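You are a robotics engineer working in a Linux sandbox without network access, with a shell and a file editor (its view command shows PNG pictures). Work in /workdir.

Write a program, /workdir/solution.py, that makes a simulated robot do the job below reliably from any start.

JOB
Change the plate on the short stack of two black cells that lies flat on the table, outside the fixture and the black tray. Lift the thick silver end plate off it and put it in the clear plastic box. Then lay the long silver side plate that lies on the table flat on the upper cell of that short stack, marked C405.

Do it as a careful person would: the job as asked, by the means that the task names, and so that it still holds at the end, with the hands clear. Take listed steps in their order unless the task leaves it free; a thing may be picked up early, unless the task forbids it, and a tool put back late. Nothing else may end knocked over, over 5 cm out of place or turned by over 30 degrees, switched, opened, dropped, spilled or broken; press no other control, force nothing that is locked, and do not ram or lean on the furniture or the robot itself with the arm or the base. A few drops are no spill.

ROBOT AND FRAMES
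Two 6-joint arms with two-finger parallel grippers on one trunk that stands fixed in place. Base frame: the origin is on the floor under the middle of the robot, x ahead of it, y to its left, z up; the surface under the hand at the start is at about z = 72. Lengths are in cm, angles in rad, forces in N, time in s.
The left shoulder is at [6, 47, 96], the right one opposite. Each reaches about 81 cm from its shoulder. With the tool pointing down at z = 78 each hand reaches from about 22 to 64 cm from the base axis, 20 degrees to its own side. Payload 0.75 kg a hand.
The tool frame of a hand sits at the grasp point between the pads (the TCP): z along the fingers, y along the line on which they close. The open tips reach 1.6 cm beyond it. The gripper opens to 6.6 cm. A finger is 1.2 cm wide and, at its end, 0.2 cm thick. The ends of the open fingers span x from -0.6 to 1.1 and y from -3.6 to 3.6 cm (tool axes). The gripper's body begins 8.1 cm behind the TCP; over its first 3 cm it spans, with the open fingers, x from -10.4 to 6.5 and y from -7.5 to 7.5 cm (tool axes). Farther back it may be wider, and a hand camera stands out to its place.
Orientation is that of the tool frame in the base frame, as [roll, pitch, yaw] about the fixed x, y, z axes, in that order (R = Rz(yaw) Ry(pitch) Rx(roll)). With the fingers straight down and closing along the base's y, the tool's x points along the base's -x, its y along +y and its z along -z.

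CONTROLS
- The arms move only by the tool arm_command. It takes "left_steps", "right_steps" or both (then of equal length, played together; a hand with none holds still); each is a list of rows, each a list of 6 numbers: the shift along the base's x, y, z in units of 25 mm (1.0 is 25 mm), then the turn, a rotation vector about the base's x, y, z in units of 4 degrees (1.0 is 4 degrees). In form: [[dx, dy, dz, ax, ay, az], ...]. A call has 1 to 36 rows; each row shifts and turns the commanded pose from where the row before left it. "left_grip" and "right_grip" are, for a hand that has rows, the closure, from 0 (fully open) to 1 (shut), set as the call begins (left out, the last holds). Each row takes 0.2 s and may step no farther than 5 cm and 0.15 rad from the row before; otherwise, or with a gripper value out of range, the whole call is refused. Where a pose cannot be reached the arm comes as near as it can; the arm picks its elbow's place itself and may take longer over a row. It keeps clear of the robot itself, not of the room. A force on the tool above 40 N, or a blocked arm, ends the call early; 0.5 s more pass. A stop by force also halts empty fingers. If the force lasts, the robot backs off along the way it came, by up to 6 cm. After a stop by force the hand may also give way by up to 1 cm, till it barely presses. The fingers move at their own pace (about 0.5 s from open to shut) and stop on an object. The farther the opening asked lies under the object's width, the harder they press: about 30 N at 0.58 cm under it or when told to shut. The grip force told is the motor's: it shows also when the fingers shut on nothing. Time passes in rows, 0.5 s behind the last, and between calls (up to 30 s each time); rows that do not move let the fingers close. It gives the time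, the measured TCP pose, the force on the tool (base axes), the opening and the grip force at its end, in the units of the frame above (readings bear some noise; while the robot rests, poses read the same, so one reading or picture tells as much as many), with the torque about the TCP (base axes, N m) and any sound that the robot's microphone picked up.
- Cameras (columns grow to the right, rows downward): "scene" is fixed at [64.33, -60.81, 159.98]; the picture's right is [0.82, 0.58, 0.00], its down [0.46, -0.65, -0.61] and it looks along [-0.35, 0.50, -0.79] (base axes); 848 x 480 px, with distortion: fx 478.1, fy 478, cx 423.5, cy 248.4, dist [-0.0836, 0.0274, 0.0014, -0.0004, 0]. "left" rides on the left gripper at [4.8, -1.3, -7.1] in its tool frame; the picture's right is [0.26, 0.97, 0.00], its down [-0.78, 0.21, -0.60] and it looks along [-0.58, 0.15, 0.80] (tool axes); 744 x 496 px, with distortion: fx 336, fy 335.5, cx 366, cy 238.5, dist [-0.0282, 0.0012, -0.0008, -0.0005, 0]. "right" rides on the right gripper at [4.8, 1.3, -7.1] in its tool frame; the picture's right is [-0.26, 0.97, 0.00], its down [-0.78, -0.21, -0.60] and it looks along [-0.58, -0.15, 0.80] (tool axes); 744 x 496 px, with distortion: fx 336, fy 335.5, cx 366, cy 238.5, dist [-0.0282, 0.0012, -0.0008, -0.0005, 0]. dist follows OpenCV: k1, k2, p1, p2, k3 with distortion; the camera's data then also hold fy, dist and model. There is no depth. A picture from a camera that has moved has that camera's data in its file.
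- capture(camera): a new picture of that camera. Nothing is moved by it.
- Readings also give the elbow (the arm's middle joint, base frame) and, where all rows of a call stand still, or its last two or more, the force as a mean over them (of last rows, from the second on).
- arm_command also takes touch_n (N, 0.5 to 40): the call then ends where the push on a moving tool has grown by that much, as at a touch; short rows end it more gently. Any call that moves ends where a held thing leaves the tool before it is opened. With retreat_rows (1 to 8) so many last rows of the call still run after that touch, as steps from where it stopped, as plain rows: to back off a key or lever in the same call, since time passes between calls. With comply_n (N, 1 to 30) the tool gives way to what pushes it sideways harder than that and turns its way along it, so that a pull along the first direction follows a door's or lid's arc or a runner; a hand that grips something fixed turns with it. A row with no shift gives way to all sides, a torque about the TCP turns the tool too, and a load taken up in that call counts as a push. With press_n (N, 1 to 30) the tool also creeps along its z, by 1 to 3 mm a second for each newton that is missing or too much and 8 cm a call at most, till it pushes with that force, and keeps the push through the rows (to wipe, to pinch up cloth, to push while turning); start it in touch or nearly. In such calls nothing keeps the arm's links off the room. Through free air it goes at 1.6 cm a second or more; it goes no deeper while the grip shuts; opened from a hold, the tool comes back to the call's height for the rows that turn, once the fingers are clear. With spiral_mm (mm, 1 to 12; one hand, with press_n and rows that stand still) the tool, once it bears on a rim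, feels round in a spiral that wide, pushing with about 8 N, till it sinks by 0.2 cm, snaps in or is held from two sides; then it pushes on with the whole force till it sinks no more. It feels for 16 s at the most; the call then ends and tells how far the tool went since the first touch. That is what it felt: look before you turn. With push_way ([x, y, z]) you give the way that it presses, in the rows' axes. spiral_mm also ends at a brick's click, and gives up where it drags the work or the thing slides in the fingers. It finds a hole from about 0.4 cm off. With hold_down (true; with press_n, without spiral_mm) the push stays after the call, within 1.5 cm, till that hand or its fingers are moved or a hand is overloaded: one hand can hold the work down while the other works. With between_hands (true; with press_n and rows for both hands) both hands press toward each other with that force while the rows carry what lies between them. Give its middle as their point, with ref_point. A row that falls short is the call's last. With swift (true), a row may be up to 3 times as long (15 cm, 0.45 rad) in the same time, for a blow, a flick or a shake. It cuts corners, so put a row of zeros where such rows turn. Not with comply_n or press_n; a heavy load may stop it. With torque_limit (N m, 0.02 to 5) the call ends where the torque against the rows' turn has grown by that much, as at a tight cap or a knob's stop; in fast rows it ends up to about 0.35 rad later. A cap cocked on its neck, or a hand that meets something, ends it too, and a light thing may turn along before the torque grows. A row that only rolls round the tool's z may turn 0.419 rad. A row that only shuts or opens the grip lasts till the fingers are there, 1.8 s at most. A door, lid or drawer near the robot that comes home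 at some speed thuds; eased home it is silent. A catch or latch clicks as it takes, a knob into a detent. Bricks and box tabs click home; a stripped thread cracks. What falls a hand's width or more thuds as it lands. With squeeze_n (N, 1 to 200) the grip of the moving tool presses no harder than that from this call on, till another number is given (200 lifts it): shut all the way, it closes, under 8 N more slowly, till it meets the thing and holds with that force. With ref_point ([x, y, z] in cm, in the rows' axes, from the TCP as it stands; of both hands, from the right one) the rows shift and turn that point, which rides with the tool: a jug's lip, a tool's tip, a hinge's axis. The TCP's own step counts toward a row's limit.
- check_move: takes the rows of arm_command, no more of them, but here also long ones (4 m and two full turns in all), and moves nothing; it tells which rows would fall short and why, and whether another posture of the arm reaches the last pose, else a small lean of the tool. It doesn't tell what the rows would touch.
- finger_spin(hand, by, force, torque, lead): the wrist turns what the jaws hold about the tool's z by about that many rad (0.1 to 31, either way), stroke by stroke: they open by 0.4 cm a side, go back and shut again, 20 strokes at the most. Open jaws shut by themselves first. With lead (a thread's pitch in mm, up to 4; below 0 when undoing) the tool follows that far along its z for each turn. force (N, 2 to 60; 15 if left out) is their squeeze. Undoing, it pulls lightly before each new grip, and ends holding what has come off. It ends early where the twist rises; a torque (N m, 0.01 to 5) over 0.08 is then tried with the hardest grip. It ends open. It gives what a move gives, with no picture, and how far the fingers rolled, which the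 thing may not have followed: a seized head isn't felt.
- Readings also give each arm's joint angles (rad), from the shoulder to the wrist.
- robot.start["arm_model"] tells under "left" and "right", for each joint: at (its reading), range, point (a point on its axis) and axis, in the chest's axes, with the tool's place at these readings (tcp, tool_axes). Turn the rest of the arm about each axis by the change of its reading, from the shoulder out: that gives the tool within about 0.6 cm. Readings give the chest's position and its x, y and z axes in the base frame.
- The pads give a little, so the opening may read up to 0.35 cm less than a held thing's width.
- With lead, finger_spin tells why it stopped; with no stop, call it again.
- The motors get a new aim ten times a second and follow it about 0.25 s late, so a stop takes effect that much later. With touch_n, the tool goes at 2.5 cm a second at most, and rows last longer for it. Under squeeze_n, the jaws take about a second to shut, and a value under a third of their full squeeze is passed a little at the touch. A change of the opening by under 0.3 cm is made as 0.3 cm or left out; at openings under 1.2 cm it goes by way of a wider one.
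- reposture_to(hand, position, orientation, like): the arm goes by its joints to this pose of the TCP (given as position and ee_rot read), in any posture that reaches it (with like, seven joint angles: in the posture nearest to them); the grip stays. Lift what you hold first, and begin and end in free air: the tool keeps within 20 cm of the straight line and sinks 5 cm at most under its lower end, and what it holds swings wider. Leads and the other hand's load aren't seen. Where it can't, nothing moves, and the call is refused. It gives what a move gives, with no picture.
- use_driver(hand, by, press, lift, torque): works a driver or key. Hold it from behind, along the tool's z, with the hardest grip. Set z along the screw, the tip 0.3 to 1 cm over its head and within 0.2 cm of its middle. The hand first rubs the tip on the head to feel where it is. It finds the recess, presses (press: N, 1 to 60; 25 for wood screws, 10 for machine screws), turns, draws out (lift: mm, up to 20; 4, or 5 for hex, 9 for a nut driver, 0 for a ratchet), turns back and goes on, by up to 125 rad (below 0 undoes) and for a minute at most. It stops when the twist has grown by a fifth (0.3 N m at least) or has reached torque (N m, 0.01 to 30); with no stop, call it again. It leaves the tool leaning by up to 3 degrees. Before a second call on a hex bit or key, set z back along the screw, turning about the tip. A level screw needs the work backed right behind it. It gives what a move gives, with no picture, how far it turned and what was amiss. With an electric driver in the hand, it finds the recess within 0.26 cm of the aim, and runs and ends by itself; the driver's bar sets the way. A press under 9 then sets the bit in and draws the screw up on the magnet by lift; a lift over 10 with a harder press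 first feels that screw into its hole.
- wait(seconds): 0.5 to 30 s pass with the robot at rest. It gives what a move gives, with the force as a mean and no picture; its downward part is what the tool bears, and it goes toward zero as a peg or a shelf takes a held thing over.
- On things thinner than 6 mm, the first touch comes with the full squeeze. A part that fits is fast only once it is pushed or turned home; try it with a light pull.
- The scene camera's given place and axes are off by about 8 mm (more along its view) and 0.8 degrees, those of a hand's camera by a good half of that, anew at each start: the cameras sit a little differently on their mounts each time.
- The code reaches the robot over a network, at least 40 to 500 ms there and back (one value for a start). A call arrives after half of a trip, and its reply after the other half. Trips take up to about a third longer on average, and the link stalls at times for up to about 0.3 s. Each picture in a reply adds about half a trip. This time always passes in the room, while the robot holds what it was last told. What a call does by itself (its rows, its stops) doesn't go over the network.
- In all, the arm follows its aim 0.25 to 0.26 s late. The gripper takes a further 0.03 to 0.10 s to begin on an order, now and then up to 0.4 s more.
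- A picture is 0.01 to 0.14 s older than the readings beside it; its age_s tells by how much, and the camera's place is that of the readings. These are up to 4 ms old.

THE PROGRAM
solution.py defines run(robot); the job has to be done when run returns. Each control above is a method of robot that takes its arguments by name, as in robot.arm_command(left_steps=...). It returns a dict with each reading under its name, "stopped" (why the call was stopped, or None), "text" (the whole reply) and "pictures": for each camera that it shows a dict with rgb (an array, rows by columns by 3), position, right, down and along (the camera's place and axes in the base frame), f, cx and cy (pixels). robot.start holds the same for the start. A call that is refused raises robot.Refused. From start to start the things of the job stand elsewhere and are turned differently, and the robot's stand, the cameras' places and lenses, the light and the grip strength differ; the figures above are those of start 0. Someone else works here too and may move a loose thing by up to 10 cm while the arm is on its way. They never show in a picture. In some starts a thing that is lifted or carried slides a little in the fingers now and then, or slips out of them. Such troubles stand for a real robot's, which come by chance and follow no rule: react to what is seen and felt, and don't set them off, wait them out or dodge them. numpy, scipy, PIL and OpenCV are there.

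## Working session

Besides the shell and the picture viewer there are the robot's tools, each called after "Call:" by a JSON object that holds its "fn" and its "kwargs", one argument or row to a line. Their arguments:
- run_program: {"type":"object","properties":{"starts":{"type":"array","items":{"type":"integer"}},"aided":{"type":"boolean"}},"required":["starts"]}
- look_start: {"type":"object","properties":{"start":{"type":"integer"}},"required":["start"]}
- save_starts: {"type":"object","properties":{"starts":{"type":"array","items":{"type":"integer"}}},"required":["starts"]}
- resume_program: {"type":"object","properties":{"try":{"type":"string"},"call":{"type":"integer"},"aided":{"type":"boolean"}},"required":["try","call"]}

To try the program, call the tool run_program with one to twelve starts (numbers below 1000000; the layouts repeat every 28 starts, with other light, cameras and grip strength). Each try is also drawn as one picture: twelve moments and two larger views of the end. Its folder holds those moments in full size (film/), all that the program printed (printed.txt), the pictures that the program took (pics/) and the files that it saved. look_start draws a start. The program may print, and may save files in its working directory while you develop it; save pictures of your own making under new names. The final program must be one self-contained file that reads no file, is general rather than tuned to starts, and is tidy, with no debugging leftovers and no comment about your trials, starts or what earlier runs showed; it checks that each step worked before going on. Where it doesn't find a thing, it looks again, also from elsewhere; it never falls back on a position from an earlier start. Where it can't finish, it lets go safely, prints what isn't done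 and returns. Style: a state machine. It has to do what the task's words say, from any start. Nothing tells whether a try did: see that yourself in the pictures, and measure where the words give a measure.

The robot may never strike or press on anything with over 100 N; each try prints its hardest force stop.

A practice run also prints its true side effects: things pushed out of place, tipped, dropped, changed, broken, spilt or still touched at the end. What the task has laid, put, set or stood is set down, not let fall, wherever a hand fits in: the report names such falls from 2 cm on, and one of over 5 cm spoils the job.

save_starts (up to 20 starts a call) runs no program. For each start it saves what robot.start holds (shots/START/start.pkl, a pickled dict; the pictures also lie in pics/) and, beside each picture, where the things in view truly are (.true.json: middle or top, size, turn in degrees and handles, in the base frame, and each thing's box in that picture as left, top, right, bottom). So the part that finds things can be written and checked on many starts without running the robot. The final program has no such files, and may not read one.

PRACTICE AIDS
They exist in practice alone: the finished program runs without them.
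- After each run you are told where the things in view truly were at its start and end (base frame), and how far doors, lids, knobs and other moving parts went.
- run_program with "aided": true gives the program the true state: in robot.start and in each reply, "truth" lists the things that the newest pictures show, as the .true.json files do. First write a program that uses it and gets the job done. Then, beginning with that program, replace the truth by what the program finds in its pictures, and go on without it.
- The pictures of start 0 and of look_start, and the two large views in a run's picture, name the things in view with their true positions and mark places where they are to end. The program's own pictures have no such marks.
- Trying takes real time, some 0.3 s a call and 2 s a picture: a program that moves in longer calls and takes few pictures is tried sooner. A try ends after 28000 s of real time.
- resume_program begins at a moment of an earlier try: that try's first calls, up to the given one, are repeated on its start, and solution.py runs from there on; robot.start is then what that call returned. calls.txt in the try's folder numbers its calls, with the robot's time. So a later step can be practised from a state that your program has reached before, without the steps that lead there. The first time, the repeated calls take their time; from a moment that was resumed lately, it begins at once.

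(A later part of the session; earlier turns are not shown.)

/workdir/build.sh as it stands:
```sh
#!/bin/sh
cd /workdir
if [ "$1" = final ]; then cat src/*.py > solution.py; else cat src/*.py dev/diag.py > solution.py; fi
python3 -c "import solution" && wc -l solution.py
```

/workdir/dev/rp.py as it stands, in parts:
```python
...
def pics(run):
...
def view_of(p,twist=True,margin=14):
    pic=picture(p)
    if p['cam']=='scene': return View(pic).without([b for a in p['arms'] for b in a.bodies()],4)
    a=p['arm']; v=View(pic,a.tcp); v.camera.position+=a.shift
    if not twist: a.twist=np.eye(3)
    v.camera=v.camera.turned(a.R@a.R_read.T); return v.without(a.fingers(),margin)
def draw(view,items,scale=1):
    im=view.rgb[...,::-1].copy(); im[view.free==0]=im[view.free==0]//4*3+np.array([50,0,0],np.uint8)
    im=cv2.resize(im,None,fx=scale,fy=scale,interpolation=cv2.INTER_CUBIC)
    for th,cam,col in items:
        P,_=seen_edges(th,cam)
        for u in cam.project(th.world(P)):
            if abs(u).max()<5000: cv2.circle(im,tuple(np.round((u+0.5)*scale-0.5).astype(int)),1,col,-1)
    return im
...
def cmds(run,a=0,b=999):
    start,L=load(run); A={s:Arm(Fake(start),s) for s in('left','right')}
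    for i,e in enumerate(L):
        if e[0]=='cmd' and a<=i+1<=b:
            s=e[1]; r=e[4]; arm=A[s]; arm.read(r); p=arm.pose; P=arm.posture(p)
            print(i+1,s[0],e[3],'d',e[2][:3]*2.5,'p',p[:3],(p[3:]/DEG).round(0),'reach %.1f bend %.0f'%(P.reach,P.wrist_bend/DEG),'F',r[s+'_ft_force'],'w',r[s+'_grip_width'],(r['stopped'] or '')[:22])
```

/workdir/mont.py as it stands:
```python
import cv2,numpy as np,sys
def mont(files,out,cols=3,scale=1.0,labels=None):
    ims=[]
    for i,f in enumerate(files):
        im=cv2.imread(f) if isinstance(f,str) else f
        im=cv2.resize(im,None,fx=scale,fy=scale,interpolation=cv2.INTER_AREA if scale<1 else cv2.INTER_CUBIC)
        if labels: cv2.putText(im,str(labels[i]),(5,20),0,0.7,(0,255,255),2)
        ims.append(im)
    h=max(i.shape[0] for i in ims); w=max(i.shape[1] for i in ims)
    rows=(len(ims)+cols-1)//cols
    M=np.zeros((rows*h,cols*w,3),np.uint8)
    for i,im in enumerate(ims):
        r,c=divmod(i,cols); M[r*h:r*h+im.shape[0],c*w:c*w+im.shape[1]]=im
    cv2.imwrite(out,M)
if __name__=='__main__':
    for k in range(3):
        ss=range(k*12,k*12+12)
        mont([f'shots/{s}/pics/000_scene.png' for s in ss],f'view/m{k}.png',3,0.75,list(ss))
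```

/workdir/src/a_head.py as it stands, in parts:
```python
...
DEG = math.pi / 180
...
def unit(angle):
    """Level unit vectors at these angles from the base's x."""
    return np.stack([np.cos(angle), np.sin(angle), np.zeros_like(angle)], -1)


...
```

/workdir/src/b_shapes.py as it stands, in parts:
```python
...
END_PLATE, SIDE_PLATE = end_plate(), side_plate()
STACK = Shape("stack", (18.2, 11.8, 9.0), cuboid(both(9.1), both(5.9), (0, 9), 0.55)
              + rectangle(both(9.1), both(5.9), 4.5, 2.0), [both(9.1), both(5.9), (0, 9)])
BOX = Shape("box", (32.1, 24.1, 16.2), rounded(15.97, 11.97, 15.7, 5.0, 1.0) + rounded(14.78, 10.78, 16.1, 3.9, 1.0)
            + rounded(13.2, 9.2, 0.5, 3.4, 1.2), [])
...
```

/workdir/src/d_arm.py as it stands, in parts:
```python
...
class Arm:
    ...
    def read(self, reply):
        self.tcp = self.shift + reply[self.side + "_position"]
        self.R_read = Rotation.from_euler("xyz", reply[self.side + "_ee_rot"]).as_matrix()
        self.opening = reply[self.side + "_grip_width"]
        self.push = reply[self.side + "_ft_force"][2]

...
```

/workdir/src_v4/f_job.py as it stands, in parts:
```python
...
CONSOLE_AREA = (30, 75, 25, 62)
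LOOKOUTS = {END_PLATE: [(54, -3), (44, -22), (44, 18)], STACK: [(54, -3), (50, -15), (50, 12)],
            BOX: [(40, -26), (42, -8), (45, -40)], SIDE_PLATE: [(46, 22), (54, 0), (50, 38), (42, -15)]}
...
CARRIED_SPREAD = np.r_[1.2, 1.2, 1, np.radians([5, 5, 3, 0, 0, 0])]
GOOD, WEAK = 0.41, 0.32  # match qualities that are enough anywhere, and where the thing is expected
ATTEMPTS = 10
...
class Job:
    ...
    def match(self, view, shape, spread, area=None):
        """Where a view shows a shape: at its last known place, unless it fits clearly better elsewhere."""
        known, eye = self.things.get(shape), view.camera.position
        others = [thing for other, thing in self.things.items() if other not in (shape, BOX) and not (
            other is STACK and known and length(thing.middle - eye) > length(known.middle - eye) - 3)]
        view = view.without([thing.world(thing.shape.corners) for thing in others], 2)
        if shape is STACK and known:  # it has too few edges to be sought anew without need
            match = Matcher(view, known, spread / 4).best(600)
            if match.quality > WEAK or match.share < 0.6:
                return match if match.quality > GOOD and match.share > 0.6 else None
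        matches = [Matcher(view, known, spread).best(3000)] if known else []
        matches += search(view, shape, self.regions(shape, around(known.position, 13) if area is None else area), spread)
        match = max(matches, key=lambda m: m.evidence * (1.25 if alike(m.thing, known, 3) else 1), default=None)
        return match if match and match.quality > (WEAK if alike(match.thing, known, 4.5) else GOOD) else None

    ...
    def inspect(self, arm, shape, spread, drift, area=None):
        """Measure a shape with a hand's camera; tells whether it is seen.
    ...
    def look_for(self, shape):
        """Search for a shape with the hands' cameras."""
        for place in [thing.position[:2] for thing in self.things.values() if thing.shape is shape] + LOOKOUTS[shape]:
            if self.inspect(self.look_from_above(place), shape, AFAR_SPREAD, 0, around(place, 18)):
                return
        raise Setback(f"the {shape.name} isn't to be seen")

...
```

View /workdir/tmp_a.png

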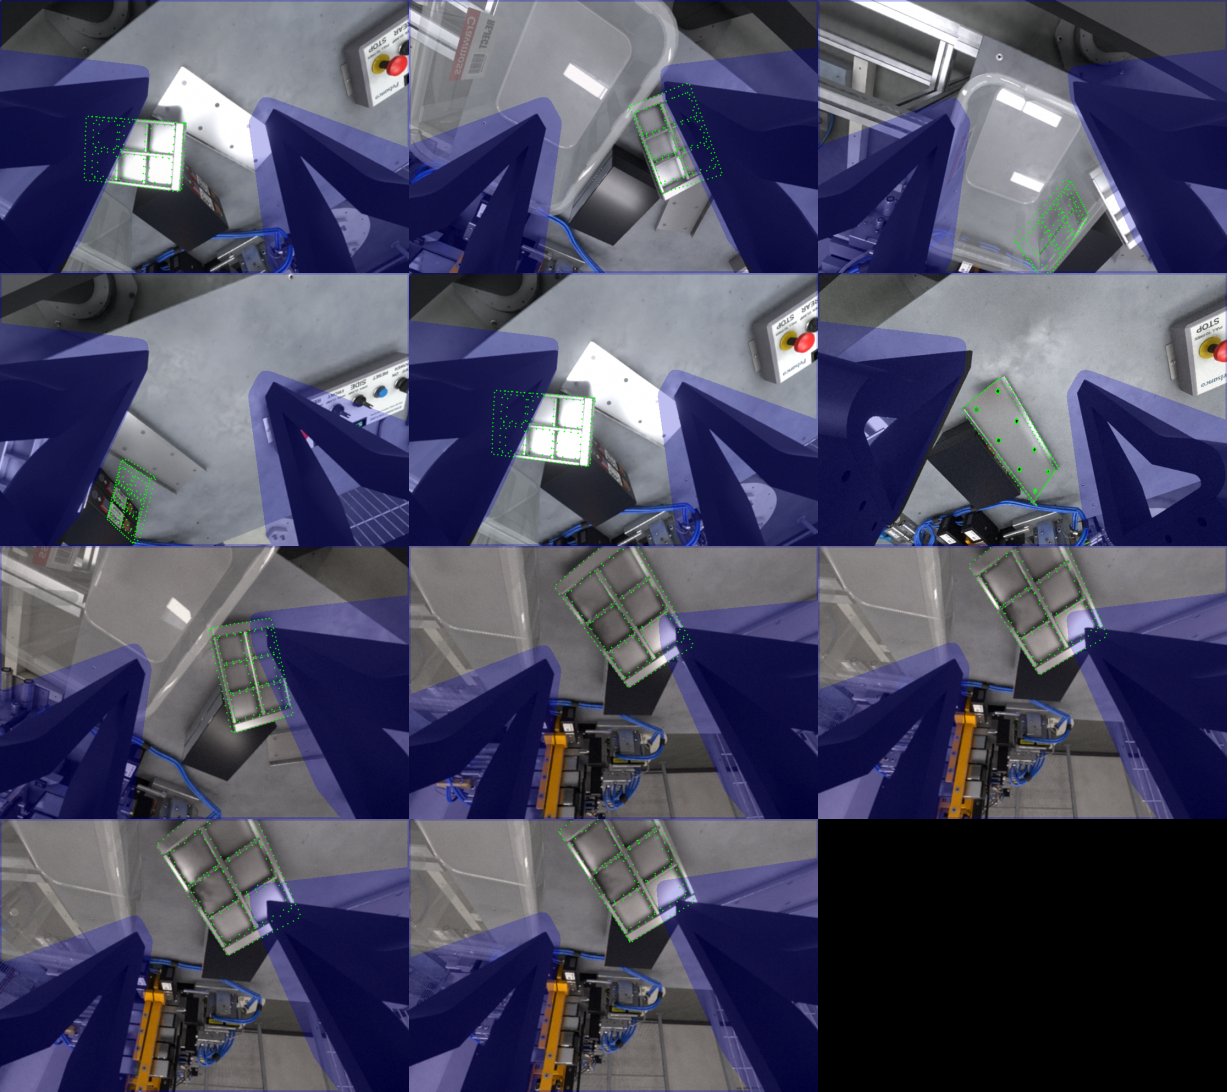

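```bash
cd /workdir && python3 - <<'E'
p='src/f_job.py'; s=open(p).read()
a='''        match = max(matches, key=lambda m: m.evidence'''
s=s.replace(a,'''        matches = [m for m in matches if Rotation.from_matrix(m.turn).magnitude() < 11 * DEG]
'''+a)
open(p,'w').write(s)
E
./build.sh; sed -n 50,58p runs/024_start2/calls.txt; grep -n "^\[survey\]" runs/023_start5/diag.txt | tail -6; grep -n "^\[survey\]" runs/013_start1/diag.txt | head -6;  sed -n 303,312p runs/023_start5/calls.txt
```

```text
1464 solution.py
50 102.9 s arm_command
51 104.5 s arm_command
52 106.0 s arm_command
53 107.8 s arm_command
54 110.2 s arm_command
55 114.0 s arm_command
56 114.1 s capture
57 118.5 s arm_command
58 120.3 s arm_command
207:[survey] call 264 t 570
234:[survey] call 304 t 657
246:[survey] call 311 t 676
254:[survey] call 314 t 684
262:[survey] call 315 t 684
270:[survey] call 316 t 684
1:[survey] call 0 t 0
20:[survey] call 31 t 71
43:[survey] call 59 t 132
69:[survey] call 89 t 194
94:[survey] call 110 t 244
116:[survey] call 127 t 284
303 655.1 s arm_command
304 657.0 s arm_command
305 661.0 s arm_command
306 664.7 s arm_command
307 667.6 s arm_command
308 667.9 s capture
309 673.9 s arm_command
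310 675.6 s arm_command
311 675.8 s capture
312 680.9 s arm_command
```

Call:
{"fn": "resume_program", "kwargs": {
  "try": "024_start2",
  "call": 53,
  "aided": true
}}

```text
start 2: the program ran to its end; ended at 512 s after 145 calls; force stops 0; side effects: none; picture: runs/025_start2/film.png
truly, at the start (base frame, cm): end plate middle [59.8, -3.0, 82.0], turned -90.0 degrees; reject box middle [43.0, -25.0, 80.1], turned 0.0 degrees; side plate middle [49.6, 14.7, 72.8], turned 21.0 degrees; battery cell middle [58.0, -2.8, 78.7], turned 0.0 degrees; battery cell middle [58.0, -2.8, 74.2], turned 0.0 degrees
truly, at the end (base frame, cm): end plate middle [40.3, -1.2, 77.6], turned -125.0 degrees; reject box middle [43.0, -25.0, 80.1], turned 0.0 degrees; side plate middle [49.6, 14.7, 72.8], turned 21.0 degrees; battery cell middle [58.0, -2.8, 78.7], turned 0.0 degrees
truly, parts that move: blue reset button slides from 0 (shut) to 4 (open) mm: -0 at the start, -0 to -0 on the way, -0 at the end; console power switch turns from 0 (shut) to 90 (open) degrees: 90 at the start, 90 to 90 on the way, 90 at the end; tall yellow clamp slides from 0 (shut) to 20 (open) mm: 0 at the start, 0 to 0 on the way, 0 at the end; short yellow clamp slides from 0 (shut) to 20 (open) mm: 0 at the start, 0 to 0 on the way, 0 at the end; near black pusher slides from 0 (shut) to 20 (open) mm: 0 at the start, 0 to 0 on the way, 0 at the end; red stop button slides from 0 (shut) to 8 (open) mm: 0 at the start, 0 to 0 on the way, 0 at the end; rear clamp switch turns from 0 (shut) to 90 (open) degrees: 0 at the start, 0 to 0 on the way, 0 at the end; front clamp switch turns from 0 (shut) to 90 (open) degrees: 0 at the start, 0 to 0 on the way, 0 at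 the end
Setback: the end plate isn't to be seen.
Setback: the end plate isn't to be seen.
Setback: the end plate isn't to be seen.
Setback: the end plate isn't to be seen.
Setback: the end plate isn't to be seen.
Setback: the end plate isn't to be seen.
Setback: the end plate isn't to be seen.
Setback: the end plate isn't to be seen.
Setback: the end plate isn't to be seen.
Setback: the end plate isn't to be seen.
Not done: the end plate isn't in the box.
Not done: the side plate isn't laid on the stack.
calls 145 pics 40 t 512.2 cpu 192 legs 0
```

```bash
cd /workdir && head -24 runs/025_start2/diag.txt | cut -c1-170; python3 - <<'E'
exec(open('dev/rp.py').read())
P=pics('025_start2'); cv2.imwrite('tmp_a.png',np.hstack([cv2.resize(draw(view_of(p),[]),(420,280),interpolation=cv2.INTER_AREA) for p in P[5:8]]))
E
```

```text
[survey] call 0 t 0
    #1 end plate NONE q0.32
    #2 end plate NONE q0.27
    #3 end plate NONE q0.30
    #4 end plate NONE q0.21
Setback: the end plate isn't to be seen.
[recover] call 14 t 136
[survey] call 14 t 136
    #5 end plate NONE q0.32
    #6 end plate NONE q0.29
    #7 end plate NONE q0.29
    #8 end plate NONE q0.26
Setback: the end plate isn't to be seen.
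[recover] call 28 t 171
[survey] call 28 t 171
    #9 end plate NONE q0.32
    #10 end plate NONE q0.29
    #11 end plate NONE q0.28
    #12 end plate NONE q0.26
Setback: the end plate isn't to be seen.
[recover] call 43 t 211
[survey] call 43 t 211
    #13 end plate NONE q0.33
    #14 end plate NONE q0.29
```

View /workdir/tmp_a.png

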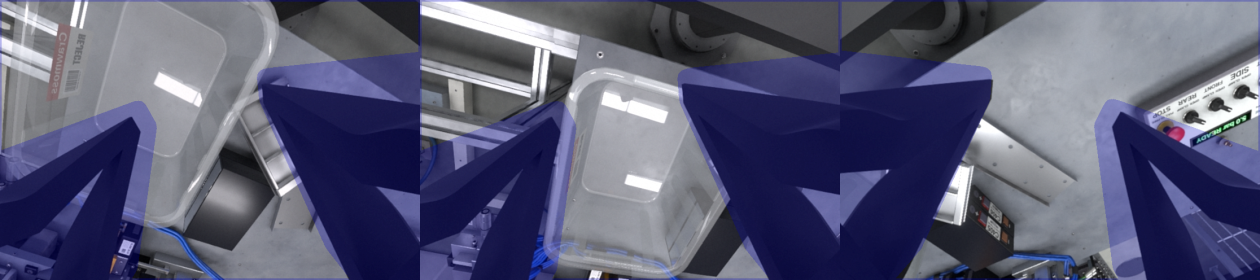

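```bash
cd /workdir && cat > dev/ed.py <<'E'
def edit(p, pairs):
    p='/workdir/'+p; s=open(p).read()
    for a,b in pairs:
        if isinstance(a,tuple):
            i=s.index(a[0]); j=s.index(a[1],i) if a[1] else len(s); s=s[:i]+b+s[j:]
        else:
            assert s.count(a)==1,(p,a,s.count(a)); s=s.replace(a,b)
    open(p,'w').write(s)
E
python3 - <<'E'
exec(open('/workdir/dev/ed.py').read())
edit('src/f_job.py',[
(('LOOKOUTS = ','GOOD, WEAK'),'LOOKOUTS = {END_PLATE: (50, -3), STACK: (54, -3), BOX: (40, -26), SIDE_PLATE: (46, 22)}  # where a search begins\n'),
(('        """Search for a shape with the hands','            if self.inspect(self.look_from_above'),'''        """Search for a shape with the hands' cameras: round its last known place, then round its part of the table."""
        middles = [thing.position[:2] for thing in self.things.values() if thing.shape is shape] + [LOOKOUTS[shape]]
        ring = 13 * unit(len(self.failures) + np.array([3, 2, 4, 1, 5, 0]) * math.pi / 3)[:, :2]
        for place in [middle + offset for middle in middles for offset in [np.zeros(2), *ring]]:
''')])
E
./build.sh
```

```text
1464 solution.py
```

Call:
{"fn": "resume_program", "kwargs": {
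  "try": "024_start2",
  "call": 53,
  "aided": true
}}

```text
start 2: the program ran to its end; ended at 544 s after 206 calls; force stops 0; side effects: end plate was dropped, not set down; end plate was let fall 8 cm into its place; picture: runs/026_start2/film.png
truly, at the start (base frame, cm): end plate middle [59.8, -3.0, 82.0], turned -90.0 degrees; reject box middle [43.0, -25.0, 80.1], turned 0.0 degrees; side plate middle [49.6, 14.7, 72.8], turned 21.0 degrees; battery cell middle [58.0, -2.8, 78.7], turned 0.0 degrees; battery cell middle [58.0, -2.8, 74.2], turned 0.0 degrees
truly, at the end (base frame, cm): end plate middle [42.5, -26.7, 73.4], turned 175.0 degrees; reject box middle [43.0, -25.0, 80.1], turned 0.0 degrees; side plate middle [59.1, -2.9, 81.8], turned -11.0 degrees; battery cell middle [59.9, -4.1, 78.7], turned 1.0 degrees
truly, parts that move: red stop button slides from 0 (shut) to 8 (open) mm: 0 at the start, 0 to 0 on the way, 0 at the end; rear clamp switch turns from 0 (shut) to 90 (open) degrees: 0 at the start, 0 to 0 on the way, 0 at the end; front clamp switch turns from 0 (shut) to 90 (open) degrees: 0 at the start, 0 to 0 on the way, 0 at the end; side clamp switch turns from 0 (shut) to 90 (open) degrees: 0 at the start, 0 to 0 on the way, 0 at the end; console power switch turns from 0 (shut) to 90 (open) degrees: 90 at the start, 90 to 90 on the way, 90 at the end; tall yellow clamp slides from 0 (shut) to 20 (open) mm: 0 at the start, 0 to 0 on the way, 0 at the end; short yellow clamp slides from 0 (shut) to 20 (open) mm: 0 at the start, 0 to 0 on the way, 0 at the end; near black pusher slides from 0 (shut) to 20 (open) mm: 0 at the start, 0 to 0 on the way, 0 at the end
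Setback: the end plate isn't to be seen.
Setback: the end plate isn't under the hand.
   STOP 125 stopped in row 10 (right hand): the held thing left the tool; the commanded pose is now th
Setback: the part slipped out of the fingers.
Setback: the fingers hold the end plate in the wrong place.
Done: the end plate is in the box and the side plate lies on the stack.
calls 206 pics 44 t 543.9 cpu 132 legs 4
```

Call:
{"fn": "resume_program", "kwargs": {
  "try": "023_start5",
  "call": 305,
  "aided": true
}}

```text
start 5: the program ran to its end; ended at 906 s after 110 calls; force stops 0; side effects: side plate was let fall 5 cm into its place; picture: runs/027_start5/film.png
truly, at the start (base frame, cm): end plate middle [59.8, -3.0, 82.0], turned -90.0 degrees; reject box middle [34.8, -26.6, 80.1], turned -89.0 degrees; side plate middle [37.8, 24.3, 72.8], turned -103.0 degrees; battery cell middle [58.0, -2.8, 78.7], turned 0.0 degrees
truly, at the end (base frame, cm): end plate middle [35.7, -25.7, 73.4], turned -89.0 degrees; reject box middle [34.8, -26.6, 80.1], turned -89.0 degrees; side plate middle [58.0, 7.4, 76.5], turned -180.0 degrees; battery cell middle [58.0, -2.9, 78.7], turned 0.0 degrees
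truly, parts that move: rear clamp switch turns from 0 (shut) to 90 (open) degrees: 0 at the start, 0 to 0 on the way, 0 at the end; front clamp switch turns from 0 (shut) to 90 (open) degrees: 0 at the start, 0 to 0 on the way, 0 at the end; side clamp switch turns from 0 (shut) to 90 (open) degrees: 0 at the start, 0 to 0 on the way, 0 at the end; console power switch turns from 0 (shut) to 90 (open) degrees: 90 at the start, 90 to 90 on the way, 90 at the end; tall yellow clamp slides from 0 (shut) to 20 (open) mm: 0 at the start, 0 to 0 on the way, 0 at the end; short yellow clamp slides from 0 (shut) to 20 (open) mm: 0 at the start, 0 to 0 on the way, 0 at the end; near black pusher slides from 0 (shut) to 20 (open) mm: 0 at the start, 0 to 0 on the way, 0 at the end; far black pusher slides from 0 (shut) to 12 (open) mm: 0 at the start, 0 to 0 on the way, 0 at the end
Setback: the side plate isn't where it was.
Setback: there is no safe way to move the side plate.
Setback: there is no safe way to move the side plate.
Setback: the side plate isn't where it was.
Setback: there is no safe way to move the side plate.
Setback: there is no safe way to move the side plate.
Setback: there is no safe way to move the side plate.
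Setback: the left arm has no clear way.
Setback: the left arm has no clear way.
Setback: the left arm has no clear way.
Not done: the side plate isn't laid on the stack.
calls 110 pics 35 t 902.9 cpu 96 legs 0
```

```bash
cd /workdir && grep -v "stack q\|box q\|side plate q" runs/026_start2/diag.txt | sed -n 16,110p | cut -c1-170
```

```text
    plan left c4.2 draw grip [5.1 5.6] pick [39.7  5.9 76.2] [-122.   -8.    6.] place [31.3  4.4 72.5] [-138.   10.    0.] reach [52.6 49.1]
[approach] call 43 t 207
    #13 end plate q0.59 s0.76 err [ 1.3 -0.1  6.2] 4 LEAN 23 true tilt 27
[hover] call 48 t 216
    #14 end plate q0.58 s0.73 err [1.2 2.  4.3] 6 LEAN 22 true tilt 27
    plan left c4.2 draw grip [5.2 5.6] pick [39.4  8.1 76.3] [ 64.  23. -19.] place [31.1  4.6 72.5] [43. 10.  0.] reach [48.4 50.1]
    #15 end plate NONE q0.34
Setback: the end plate isn't under the hand.
[recover] call 57 t 240
[survey] call 57 t 240
    #17 end plate q0.56 s0.79 err [-0.2  1.2  4.4] 4 LEAN 24 true tilt 27
[choose] call 65 t 258
    plan left c3.5 draw grip [5.1 5.6] pick [38.2  7.4 76.2] [-125.   -4.   20.] place [31.6  5.  72.5] [-139.   10.    0.] reach [45.  48.8]
[approach] call 65 t 258
    #19 end plate q0.58 s0.92 err [1.2 0.1 6.2] 4 LEAN 23 true tilt 27
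[hover] call 69 t 272
    #20 end plate q0.61 s0.65 err [1.4 2.1 4.3] 6 LEAN 23 true tilt 27
    #21 end plate q0.61 s0.62 err [1.9 2.1 4.3] 6 LEAN 23 true tilt 27
[grasp] call 78 t 290
    lowered: off [ 0.4 -0.1 -1.9] [0.1 0.3 0. ]
    shut 0.79
[flatten] call 91 t 304
    lowered: off [ 0.2 -0.5  2.2] [-0.8  0.2  1.3]
[survey] call 99 t 316
    #23 end plate q0.42 s1.00 err [ 1.7 -1.5 -0.6] 1
[choose] call 102 t 323
    plan right c0.0 carry grip [0. 0.] pick [32.6 -4.8 72.5] [36. 10.  0.] place [ 45.5 -25.4  72.9] [ 2. 10.  0.] reach [47.2 42.5]
[approach] call 102 t 323
    #24 end plate q0.42 s1.00 err [ 0.9 -2.7 -2.5] 2
    #25 end plate q0.59 s0.86 err [-0.3  1.2  0. ] 4
    shift [ 2.3 -1.9 -0. ] twist [-4.9  2.5  1.6] 
[hover] call 106 t 331
    #26 end plate q0.54 s0.50 err [ 2.  -1.1  0.3] 4
    shift [ 2.5 -1.6 -0.3] twist [-1.8  2.4  3. ] 
[grasp] call 109 t 342
    lowered: off [ 0.1  0.  -0.4] [-0.   0.3  0.1]
    shut 0.58
    #27 end plate q0.41 s0.45 err [ 1.9 -1.3 -0.3] 1
    route ['[ 45.5 -25.4  76.5] [ 2. 10.  0.]'] 3 from [32.7 -4.2 73.7] [37. 10.  0.] R 47.5
[lift] call 117 t 352
[carry] call 119 t 356
[aim] call 122 t 364
    shift [ 2.5  0.7 -0.3] twist [-1.8  2.4  3. ] 
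    load q0.47 err [2.8 1.2 1.7] -1 true tilt 3
    route ['[ 45.1 -25.2  76.5] [ 1. 10.  0.]'] 2 from [ 45.5 -23.3  95.5] [ 2. 11.  0.] R 45.6
[set_down] call 123 t 364
   STOP 125 stopped in row 10 (right hand): the held thing left the tool; the commanded pose is now th
Setback: the part slipped out of the fingers.
[recover] call 125 t 370
[survey] call 128 t 375
    #29 end plate NONE q0.29
    #29 end plate NONE q0.33
    #30 end plate q0.64 s1.00 err [ 3.3 -0.2 -0.4] -0
    shift [2.5 0.7 0.1] twist [-4.4  1.2  2.6] 
    #30 end plate NONE q0.29
[choose] call 134 t 388
    plan right c1.5 carry grip [-0.5  0. ] pick [ 46.3 -27.2  72.9] [-12.  30.   0.] place [ 46.  -25.6  72.9] [ 1. 30.  0.] reach [36.4 35.3]
[approach] call 134 t 388
    #31 end plate NONE q0.29
    #32 end plate q0.53 s0.82 err [2.6 0.9 0.1] 1
    shift [ 3.2 -0.4  0. ] twist [-2.4  4.1  3.8] 
[hover] call 138 t 402
    #33 end plate q0.60 s0.45 err [2.2 1.4 0.3] 4
    shift [ 4.1 -2.1 -0.3] twist [2.5 1.8 6.1] 
    #34 end plate q0.54 s0.54 err [ 3.2 -0.4  0. ] 0
    shift [ 4.2 -2.  -0.3] twist [2.2 1.8 6.6] 
[grasp] call 144 t 417
    lowered: off [ 0.3  0.2 -0.3] [-0.5  0.6  0.8]
    shut 0.71
    #35 end plate q0.38 s0.53 err [ 2.  -1.4 -0.9] 1
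Setback: the fingers hold the end plate in the wrong place.
[recover] call 153 t 428
[survey] call 156 t 434
    #36 end plate NONE q0.30
    #36 end plate NONE q0.33
    #37 end plate q0.61 s1.00 err [ 5.  -4.  -0.6] -3
    shift [ 4.2 -2.   0.3] twist [-4.5  1.1  5.3] 
    #37 end plate NONE q0.30
[choose] call 163 t 449
    plan left c6.3 carry grip [-3.6  5.3] pick [45.9 17.3 72.2] [23. 45.  0.] place [59.3  2.  81.2] [-19.  45.   0.] reach [44.8 56.4]
[approach] call 163 t 449
    shift [ 1.8 -2.2  0.1] twist [ 1.3 -5.6  3.7] 
[hover] call 169 t 470
    shift [ 1.2 -3.8  0.6] twist [ 4.  -1.9  6. ] 
    shift [ 1.2 -3.9  0.7] twist [ 3.7 -1.6  6.1] 
[grasp] call 177 t 489
    lowered: off [ 0.5 -0.4  0.5] [ 1.1  1.  -1.7]
    shut 0.16
    route ['[59.2  1.5 87.6] [-9. 45.  0.]'] 2 from [47.4 17.2 76.1] [23. 45.  0.] R 42.9
[lift] call 185 t 499
[carry] call 187 t 504
[aim] call 190 t 513
    shift [ 0.9 -2.8  0.7] twist [ 3.7 -1.6  6.1] 
    load q0.65 err [ 1.8 -0.9  0.6] 1 true tilt 4
    route ['[59.3  2.3 87.6] [-12.  45.   0.]'] 2 from [59.2  2.7 87.6] [-9. 45. -0.] R 56.1
```

View /workdir/runs/026_start2/film.png

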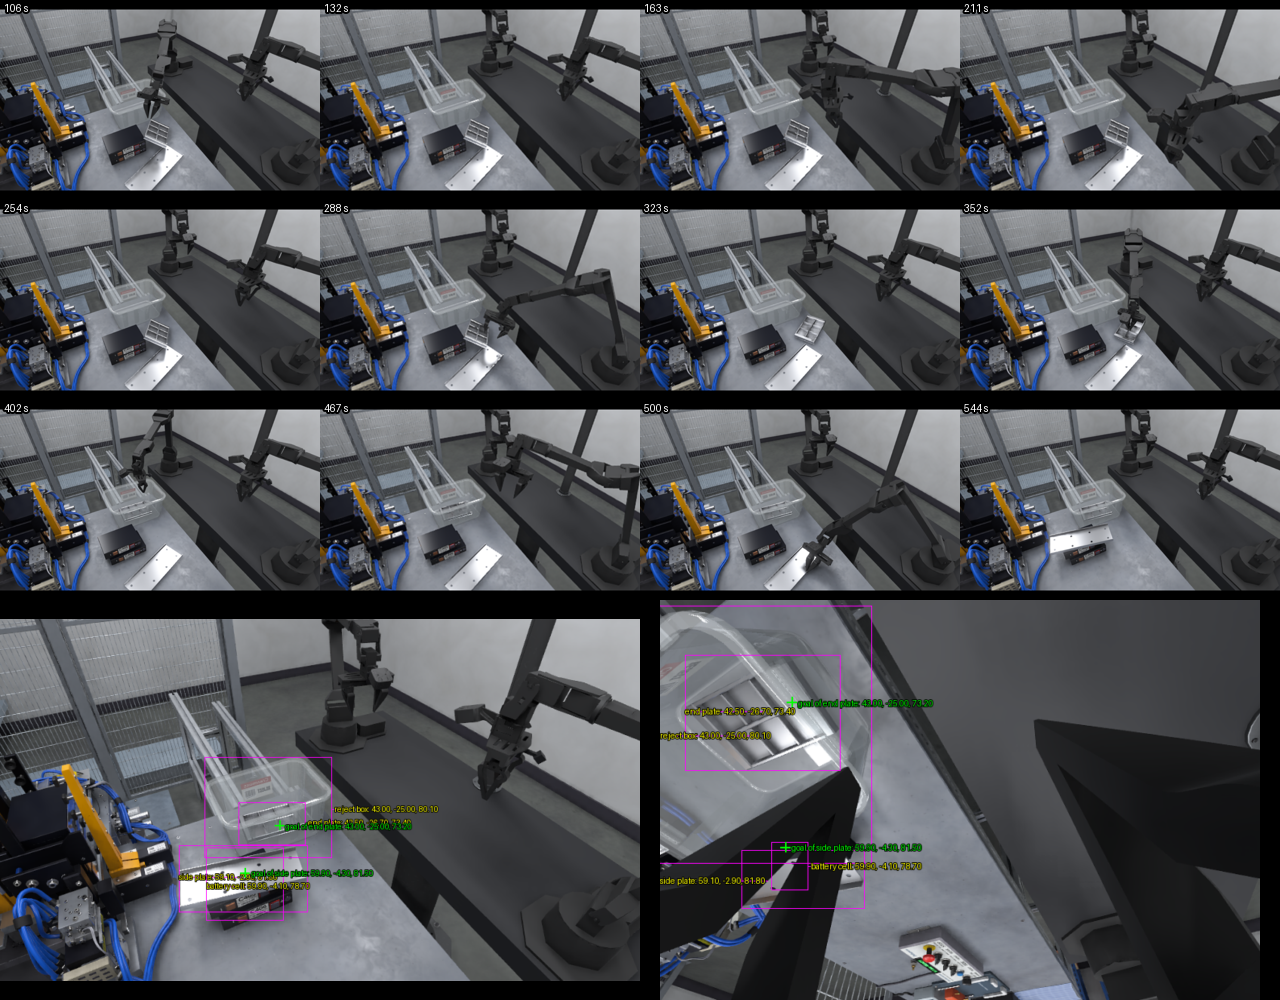

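```bash
cd /workdir && grep "stack q\|stack NONE" runs/026_start2/diag.txt | cut -c1-100; python3 -c "
exec(open('dev/rp.py').read())
last=None
for p in pics('026_start2'):
    t=p['T'][STACK]; k=str(t.raw['centre'])
    if k!=last: print(p['n'],p['state'],k)
    last=k
cmds('026_start2',84,99)
" | cut -c1-150; tail -12 runs/026_start2/diag.txt | cut -c1-150
```

```text
    #10 stack q0.64 s0.96 err [ 1.7 -1.1 -0.8] 1
    #17 stack q0.63 s1.00 err [ 1.8 -0.7 -0.4] 1
    #23 stack q0.47 s1.00 err [1.5 0.3 0.6] -0
    #30 stack q0.46 s1.00 err [ 1.6 -0.3  0.1] -0
    #37 stack q0.47 s1.00 err [ 1.6 -0.4 -0.1] 0
    #43 stack q0.44 s0.62 err [ 1.6  0.3 -0.2] 0
    #44 stack NONE q0.39
1 survey [58.0, -2.8, 78.7]
22 grasp [59.9, -4.1, 78.7]
84 l 1 d [ 0.26  0.1  -0.54] p [39.44  8.14 77.02] [-123.   -4.   19.] reach 45.3 bend 34 F [-7.1, 8.2, 5.4] w 3.56 
85 l 1 d [ 0.39  0.02 -0.49] p [39.72  8.24 76.33] [-123.   -4.   19.] reach 45.5 bend 34 F [-10.4, 13.9, 4.9] w 3.56 
86 l 1 d [ 0.4  -0.06 -0.48] p [40.09  8.21 75.89] [-122.   -4.   19.] reach 45.7 bend 34 F [-11.1, 12.5, 5.1] w 3.55 
87 l 1 d [ 0.25 -0.02 -0.55] p [40.37  8.15 75.31] [-123.   -4.   19.] reach 45.9 bend 33 F [-10.0, 13.2, 5.9] w 3.55 
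88 l 1 d [ 0.23  0.06 -0.55] p [40.22  8.21 74.59] [-122.   -4.   19.] reach 45.9 bend 33 F [-14.6, 14.6, 7.9] w 3.65 
89 l 1 d [ 0.61  0.02 -0.39] p [40.48  8.1  74.11] [-122.   -3.   19.] reach 45.9 bend 31 F [-15.9, 14.6, 8.1] w 3.71 
90 l 4 d [0. 0. 0.] p [40.88  8.09 74.11] [-122.   -3.   20.] reach 46.1 bend 31 F [-12.7, 12.1, 5.9] w 0.79 
92 l 6 d [-9.31 -3.03  1.5 ] p [32.17  5.99 73.38] [-123.   -5.   18.] reach 44.0 bend 32 F [9.3, -15.3, -15.2] w 0.82 
93 l 7 d [-0.07 -0.76 -1.04] p [31.4   4.53 74.2 ] [-135.   11.    1.] reach 48.3 bend 49 F [-12.4, 15.8, 1.5] w 0.73 
94 l 3 d [ 0.16  0.48 -2.16] p [31.48  4.78 72.76] [-136.   11.    0.] reach 48.6 bend 49 F [-12.0, 15.9, 9.5] w 0.62 
95 l 1 d [ 0.08  0.26 -0.72] p [31.62  4.69 72.74] [-137.   10.    1.] reach 48.7 bend 49 F [-13.3, 15.9, 17.7] w 0.62 
96 l 1 d [ 0.   0.  -0.7] p [31.79  4.53 72.72] [-137.   10.    1.] reach 48.7 bend 49 F [-13.6, 19.1, 25.1] w 0.65 
97 l 4 d [0. 0. 0.] p [31.94  4.38 72.62] [-137.   10.    2.] reach 48.9 bend 49 F [-12.0, 16.8, 21.2] w 1.9 
98 l 5 d [-0.11  0.16  6.5 ] p [31.34  5.42 75.53] [-137.    9.   -1.] reach 48.8 bend 55 F [9.6, -12.7, -9.9] w 2.05 
99 l 4 d [0. 0. 0.] p [31.39  5.53 75.63] [-137.    9.   -1.] reach 48.7 bend 55 F [5.4, -10.2, -7.9] w 6.6 
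    #43 stack q0.44 s0.62 err [ 1.6  0.3 -0.2] 0
    route ['[59.3  2.3 87.6] [-12.  45.   0.]'] 2 from [59.2  2.7 87.6] [-9. 45. -0.] R 56.1
[set_down] call 191 t 513
    lowered: off [ 0.2 -0.2 -0.5] [ 0.1  0.6 -0.3]
[survey] call 203 t 532
    #44 end plate NONE q0.32
    #44 stack NONE q0.39
    #44 box q0.43 s0.76 err [3.  1.1 1.6] 1
    #44 side plate q0.64 s1.00 err [ 1.7 -0.8 -0.4] 1
[choose] call 206 t 544
[finish] call 206 t 544
Done: the end plate is in the box and the side plate lies on the stack.
```

```bash
cd /workdir && grep -v "stack q\|box q\|end plate" runs/027_start5/diag.txt | head -40 | cut -c1-170
```

```text
[survey] call 0 t 0
    shift [0.  0.  0.5] twist [ 1.3 -0.1  0.3] 
    #5 side plate NONE q0.35
    #6 side plate NONE q0.33
    #7 side plate q0.65 s0.40 err [-26.9  -2.7  -0.4] -59 true tilt 47
    shift [0.  0.  0.4] twist [-3.1 -1.1 -0.7] 
    #7 side plate NONE q0.21
[choose] call 30 t 727
    plan left c3.4 carry grip [-0.4 -5.3] pick [35.8  7.1 72.2] [-59.  -0.   0.] place [37.  13.2 72.2] [15.  0.  0.] reach [51.3 45.6]
[approach] call 30 t 727
    #9 side plate NONE q0.21
    #10 side plate NONE q0.19
Setback: the side plate isn't where it was.
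[recover] call 34 t 734
[survey] call 34 t 734
    #11 side plate NONE q0.22
    #11 side plate NONE q0.35
    #12 side plate NONE q0.31
    #13 side plate q0.46 s0.54 err [-41.3   3.2   5.2] -86 LEAN 18 true tilt 47
[choose] call 45 t 758
Setback: there is no safe way to move the side plate.
[recover] call 45 t 758
[survey] call 45 t 758
    #15 side plate NONE q0.35
    #16 side plate NONE q0.38
    #17 side plate NONE q0.28
    #18 side plate q0.36 s0.61 err [-38.9   4.9   5.1] -90 LEAN 23 true tilt 47
[choose] call 60 t 793
Setback: there is no safe way to move the side plate.
[recover] call 60 t 793
[survey] call 60 t 793
    #20 side plate NONE q0.48
    #21 side plate q0.36 s0.61 err [-38.3   7.6   3.5] -87 LEAN 33 true tilt 47
[choose] call 69 t 814
    plan left c6.6 draw grip [11.6 -5.3] pick [24.4 24.5 82.6] [-95.   8.  11.] place [32.6 21.  72.2] [-87.  40.   0.] reach [26.8 30.8]
[approach] call 69 t 814
    #23 side plate NONE q0.32
Setback: the side plate isn't where it was.
[recover] call 73 t 824
[survey] call 73 t 824
```

```bash
cd /workdir && tail -22 runs/027_start5/diag.txt | cut -c1-170; python3 -c "
exec(open('dev/rp.py').read())
cmds('027_start5',100,112)
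" | cut -c1-150
```

```text
Setback: there is no safe way to move the side plate.
[recover] call 103 t 891
[survey] call 103 t 891
    #33 end plate NONE q0.24
    #33 stack q0.50 s1.00 err [-0.1 -0.3 -0. ] -0
    #33 box q0.53 s0.88 err [0.6 1.  1.7] -0
Setback: the left arm has no clear way.
[recover] call 108 t 903
[survey] call 108 t 903
    #34 end plate NONE q0.25
    #34 stack q0.49 s1.00 err [-0.1 -0.3 -0. ] -0
    #34 box q0.53 s0.88 err [0.6 1.1 1.7] -0
Setback: the left arm has no clear way.
[recover] call 109 t 903
[survey] call 109 t 903
    #35 end plate NONE q0.25
    #35 stack q0.49 s1.00 err [-0.1 -0.3 -0. ] -0
    #35 box q0.54 s0.88 err [0.6 1.  1.7] -0
Setback: the left arm has no clear way.
[recover] call 110 t 903
[give_up] call 110 t 903
Not done: the side plate isn't laid on the stack.
100 l 6 d [-3.8  -0.88 -0.21] p [ -0.16  24.43 104.32] [-91.  -1.  -3.] reach 38.5 bend 90 F [2.1, 9.2, -6.8] w 6.59 
101 l 6 d [-2.85 -1.75 -0.07] p [ -2.77  22.84 104.53] [-108.  -13.   -4.] reach 42.9 bend 100 F [2.6, 11.3, -8.3] w 6.59 
102 l 5 d [ 0.09 -3.88 -5.93] p [-2.89 19.01 99.06] [-108.  -13.   -3.] reach 42.4 bend 91 F [-1.1, -2.5, 7.1] w 6.59 
104 l 5 d [-1.81  4.66  4.97] p [ -4.48  23.31 102.92] [-108.  -14.   -3.] reach 42.2 bend 98 F [-0.2, -4.9, -3.6] w 6.59 
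105 l 7 d [6.32 1.99 1.24] p [  1.31  24.96 104.43] [-92.  -1.  -3.] reach 38.1 bend 90 F [-3.6, -10.3, 7.1] w 6.59 
106 l 6 d [ 7.86  1.09 -0.42] p [  8.88  26.   104.28] [-76.  -1.  -3.] reach 37.2 bend 91 F [1.1, -10.1, 4.1] w 6.59 
107 l 4 d [ 4.03 -2.   -0.26] p [ 12.73  24.61 103.89] [-76.  -1.  -3.] reach 38.4 bend 90 F [-4.5, 9.1, -6.5] w 6.59 
```

```bash
cd /workdir; ls; wc -l src/*.py; cat build.sh; cat src/a_head.py src/b_shapes.py
```

```text
build.sh
crop.py
dev
mont.py
pics
runs
shots
solution.py
src
src_v1
src_v2
src_v3
src_v4
start0
tab.py
tmp_a.png
view
   69 src/a_head.py
  115 src/b_shapes.py
  264 src/c_vision.py
  217 src/d_arm.py
  265 src/e_plan.py
  453 src/f_job.py
 1383 total
#!/bin/sh
cd /workdir
if [ "$1" = final ]; then cat src/*.py > solution.py; else cat src/*.py dev/diag.py > solution.py; fi
python3 -c "import solution" && wc -l solution.py
"""Change the plate on the short stack of cells.

The end plate is pinched by a rib and set down in the clear box; the side plate is then pinched by a
flange and laid on the upper cell. Parts are found by fitting their edges to the pictures, and each
move is planned against what was seen. Lengths are in cm, angles in rad, all in the base frame.

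A hand's pose is [x, y, z, heading, lean, roll]: the place of the fingertips, the way they point seen
from above, how far they lean that way from straight down, and their sideways tilt.
"""
import contextlib
import copy
import functools
import itertools
import math
from collections import namedtuple

import cv2
import numpy as np
from scipy.spatial.transform import Rotation

DEG = math.pi / 180
TABLE = 72.0
UP = np.array([0, 0, 1.0])


class Setback(Exception):
    """A step didn't work; the job goes on from a fresh look."""


# ---------------------------------------------------------------- geometry

def rot(vector):
    return cv2.Rodrigues(np.array(vector, float))[0]


def rz(angle):
    return rot([0, 0, angle])


def wrap(angle, period=2 * math.pi):
    return (angle + period / 2) % period - period / 2


def unit(angle):
    """Level unit vectors at these angles from the base's x."""
    return np.stack([np.cos(angle), np.sin(angle), np.zeros_like(angle)], -1)


def turned(points, angle):
    """Points turned about the vertical."""
    x, y, z, c, s = np.broadcast_arrays(points[..., 0], points[..., 1], points[..., 2], np.cos(angle), np.sin(angle))
    return np.stack([c * x - s * y, s * x + c * y, z], -1)


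def dot(a, b):
    return np.einsum("...i,...i", a, b)


def length(vectors):
    return np.sqrt(dot(vectors, vectors))


def grid(*axes):
    return np.array(list(itertools.product(*axes)), float)


def raised(pose, height, up=UP):
    return pose + np.r_[height * up, 0, 0, 0]

# ---------------------------------------------------------------- shapes

def line(a, b, step):
    """Samples (point, tangent) of a straight edge."""
    a, span = np.array(a, float), np.subtract(b, a)
    n = max(1, round(length(span) / step))
    return [np.r_[a + span * (i + 0.5) / n, span / length(span)] for i in range(n)]


def arc(centre, radius, first, last, n):
    angles = first + (last - first) * (np.arange(n) + 0.5) / n
    return list(np.c_[centre + radius * unit(angles), unit(angles + math.pi / 2)])


def rectangle(xs, ys, z, step):
    return ([e for y in ys for e in line([xs[0], y, z], [xs[1], y, z], step)]
            + [e for x in xs for e in line([x, ys[0], z], [x, ys[1], z], step)])


def cuboid(xs, ys, zs, step):
    """The twelve edges of a block or a pocket; the upper ones count most."""
    return (rectangle(xs, ys, zs[1], step) + rectangle(xs, ys, zs[0], 1.6 * step)
            + [e for x, y in grid(xs, ys) for e in line([x, y, zs[0]], [x, y, zs[1]], 1.6 * step)])


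def rounded(x, y, z, radius, step):
    edges = [e for s in (1, -1) for e in line([radius - x, s * y, z], [x - radius, s * y, z], step)
             + line([s * x, radius - y, z], [s * x, y - radius, z], step)]
    for k, (sx, sy) in enumerate([(1, 1), (-1, 1), (-1, -1), (1, -1)]):
        edges += arc([sx * (x - radius), sy * (y - radius), z], radius, k * math.pi / 2, (k + 1) * math.pi / 2, 5)
    return edges


def both(half):
    return -half, half


class Shape:
    """A part's size, edges and solid blocks; the origin is the middle of its underside, x its long axis."""

    def __init__(self, name, size, edges, blocks):
        self.name, self.size = name, np.array(size)
        self.points, self.tangents = np.split(np.array(edges), 2, axis=1)
        self.blocks = np.reshape(blocks, (-1, 3, 2)) + [0.02, -0.02]
        self.corners = grid(both(0.5), both(0.5), (0, 1)) * size

    def seen_from(self, eye):
        """The edges (points, tangents) that the part itself doesn't hide from an eye."""
        rays = (eye - self.points)[:, None, :, None] + 1e-9
        crossings = np.sort((self.blocks - self.points[:, None, :, None]) / rays, -1)
        hidden = (crossings[..., 1].min(-1) > np.maximum(crossings[..., 0].max(-1), 0)).any(1)
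        return self.points[~hidden], self.tangents[~hidden]


def end_plate(width=5.85, inner=5.28, rib=0.3, cross=(2.41, 2.8), bar=7.5, end=9.05, floor=0.52):
    """A thick plate with six pockets between a rim, a middle rib and two cross ribs."""
    edges = cuboid(both(end), both(width), (0, 2), 0.8)
    for xs, ys in itertools.product([(-bar, -cross[1]), both(cross[0]), (cross[1], bar)], [(-inner, -rib), (rib, inner)]):
        edges += cuboid(xs, ys, (floor, 2), 1.2)
    blocks = [(both(end), both(width), (0, floor))]
    blocks += [(both(end), ys, (0, 2)) for ys in ((-width, -inner), both(rib), (inner, width))]
    blocks += [(xs, both(width), (0, 2)) for xs in ((-end, -bar), (-cross[1], -cross[0]), cross, (bar, end))]
    return Shape("end plate", (18.2, 11.8, 2.0), edges, blocks)


def side_plate(end=14.5, inner=5.24, width=5.4, sheet=0.15, top=1.6, far=12.6, near=4.55, row=3.0, hole=0.47):
    """A sheet with eight holes and two upturned flanges."""
    edges = [e for y, z in grid(both(1), (sheet, top)) for e in line([-end, y * inner, z], [end, y * inner, z], 1.3)]
    edges += [e for y, z in grid(both(1), (0, top)) for e in line([-end, y * width, z], [end, y * width, z], 1.3)]
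    edges += [e for x in both(end) for e in line([x, -inner, sheet], [x, inner, sheet], 0.5)]
    edges += [e for x, y in grid(both(far) + both(near), both(row)) for e in arc([x, y, sheet], hole, 0, 2 * math.pi, 10)]
    blocks = [(both(end), both(width), (0, sheet))] + [(both(end), ys, (0, top)) for ys in ((-width, -inner), (inner, width))]
    return Shape("side plate", (29.0, 10.8, 1.6), edges, blocks)


END_PLATE, SIDE_PLATE = end_plate(), side_plate()
STACK = Shape("stack", (18.2, 11.8, 9.0), cuboid(both(9.1), both(5.9), (0, 9), 0.55)
              + rectangle(both(9.1), both(5.9), 4.5, 2.0), [both(9.1), both(5.9), (0, 9)])
BOX = Shape("box", (32.1, 24.1, 16.2), rounded(15.97, 11.97, 15.7, 5.0, 1.0) + rounded(14.78, 10.78, 16.1, 3.9, 1.0)
            + rounded(13.2, 9.2, 0.5, 3.4, 1.2), [])


class Thing:
    """A shape at a pose in the base frame."""

    def __init__(self, shape, position, R):
        self.shape, self.position, self.R = shape, np.array(position, float), R

    @property
    def yaw(self):
        return math.atan2(self.R[1, 0], self.R[0, 0])

    @property
    def normal(self):
        return self.R[:, 2]

    @property
    def leaning(self):
        return self.normal[2] < math.cos(12 * DEG)

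    @property
    def spot(self):
        return np.r_[self.position, self.yaw]

    @property
    def middle(self):
        return self.world([0, 0, self.shape.size[2] / 2])

    def world(self, local):
        return np.asarray(local) @ self.R.T + self.position

    def local(self, world):
        return (np.asarray(world) - self.position) @ self.R
```

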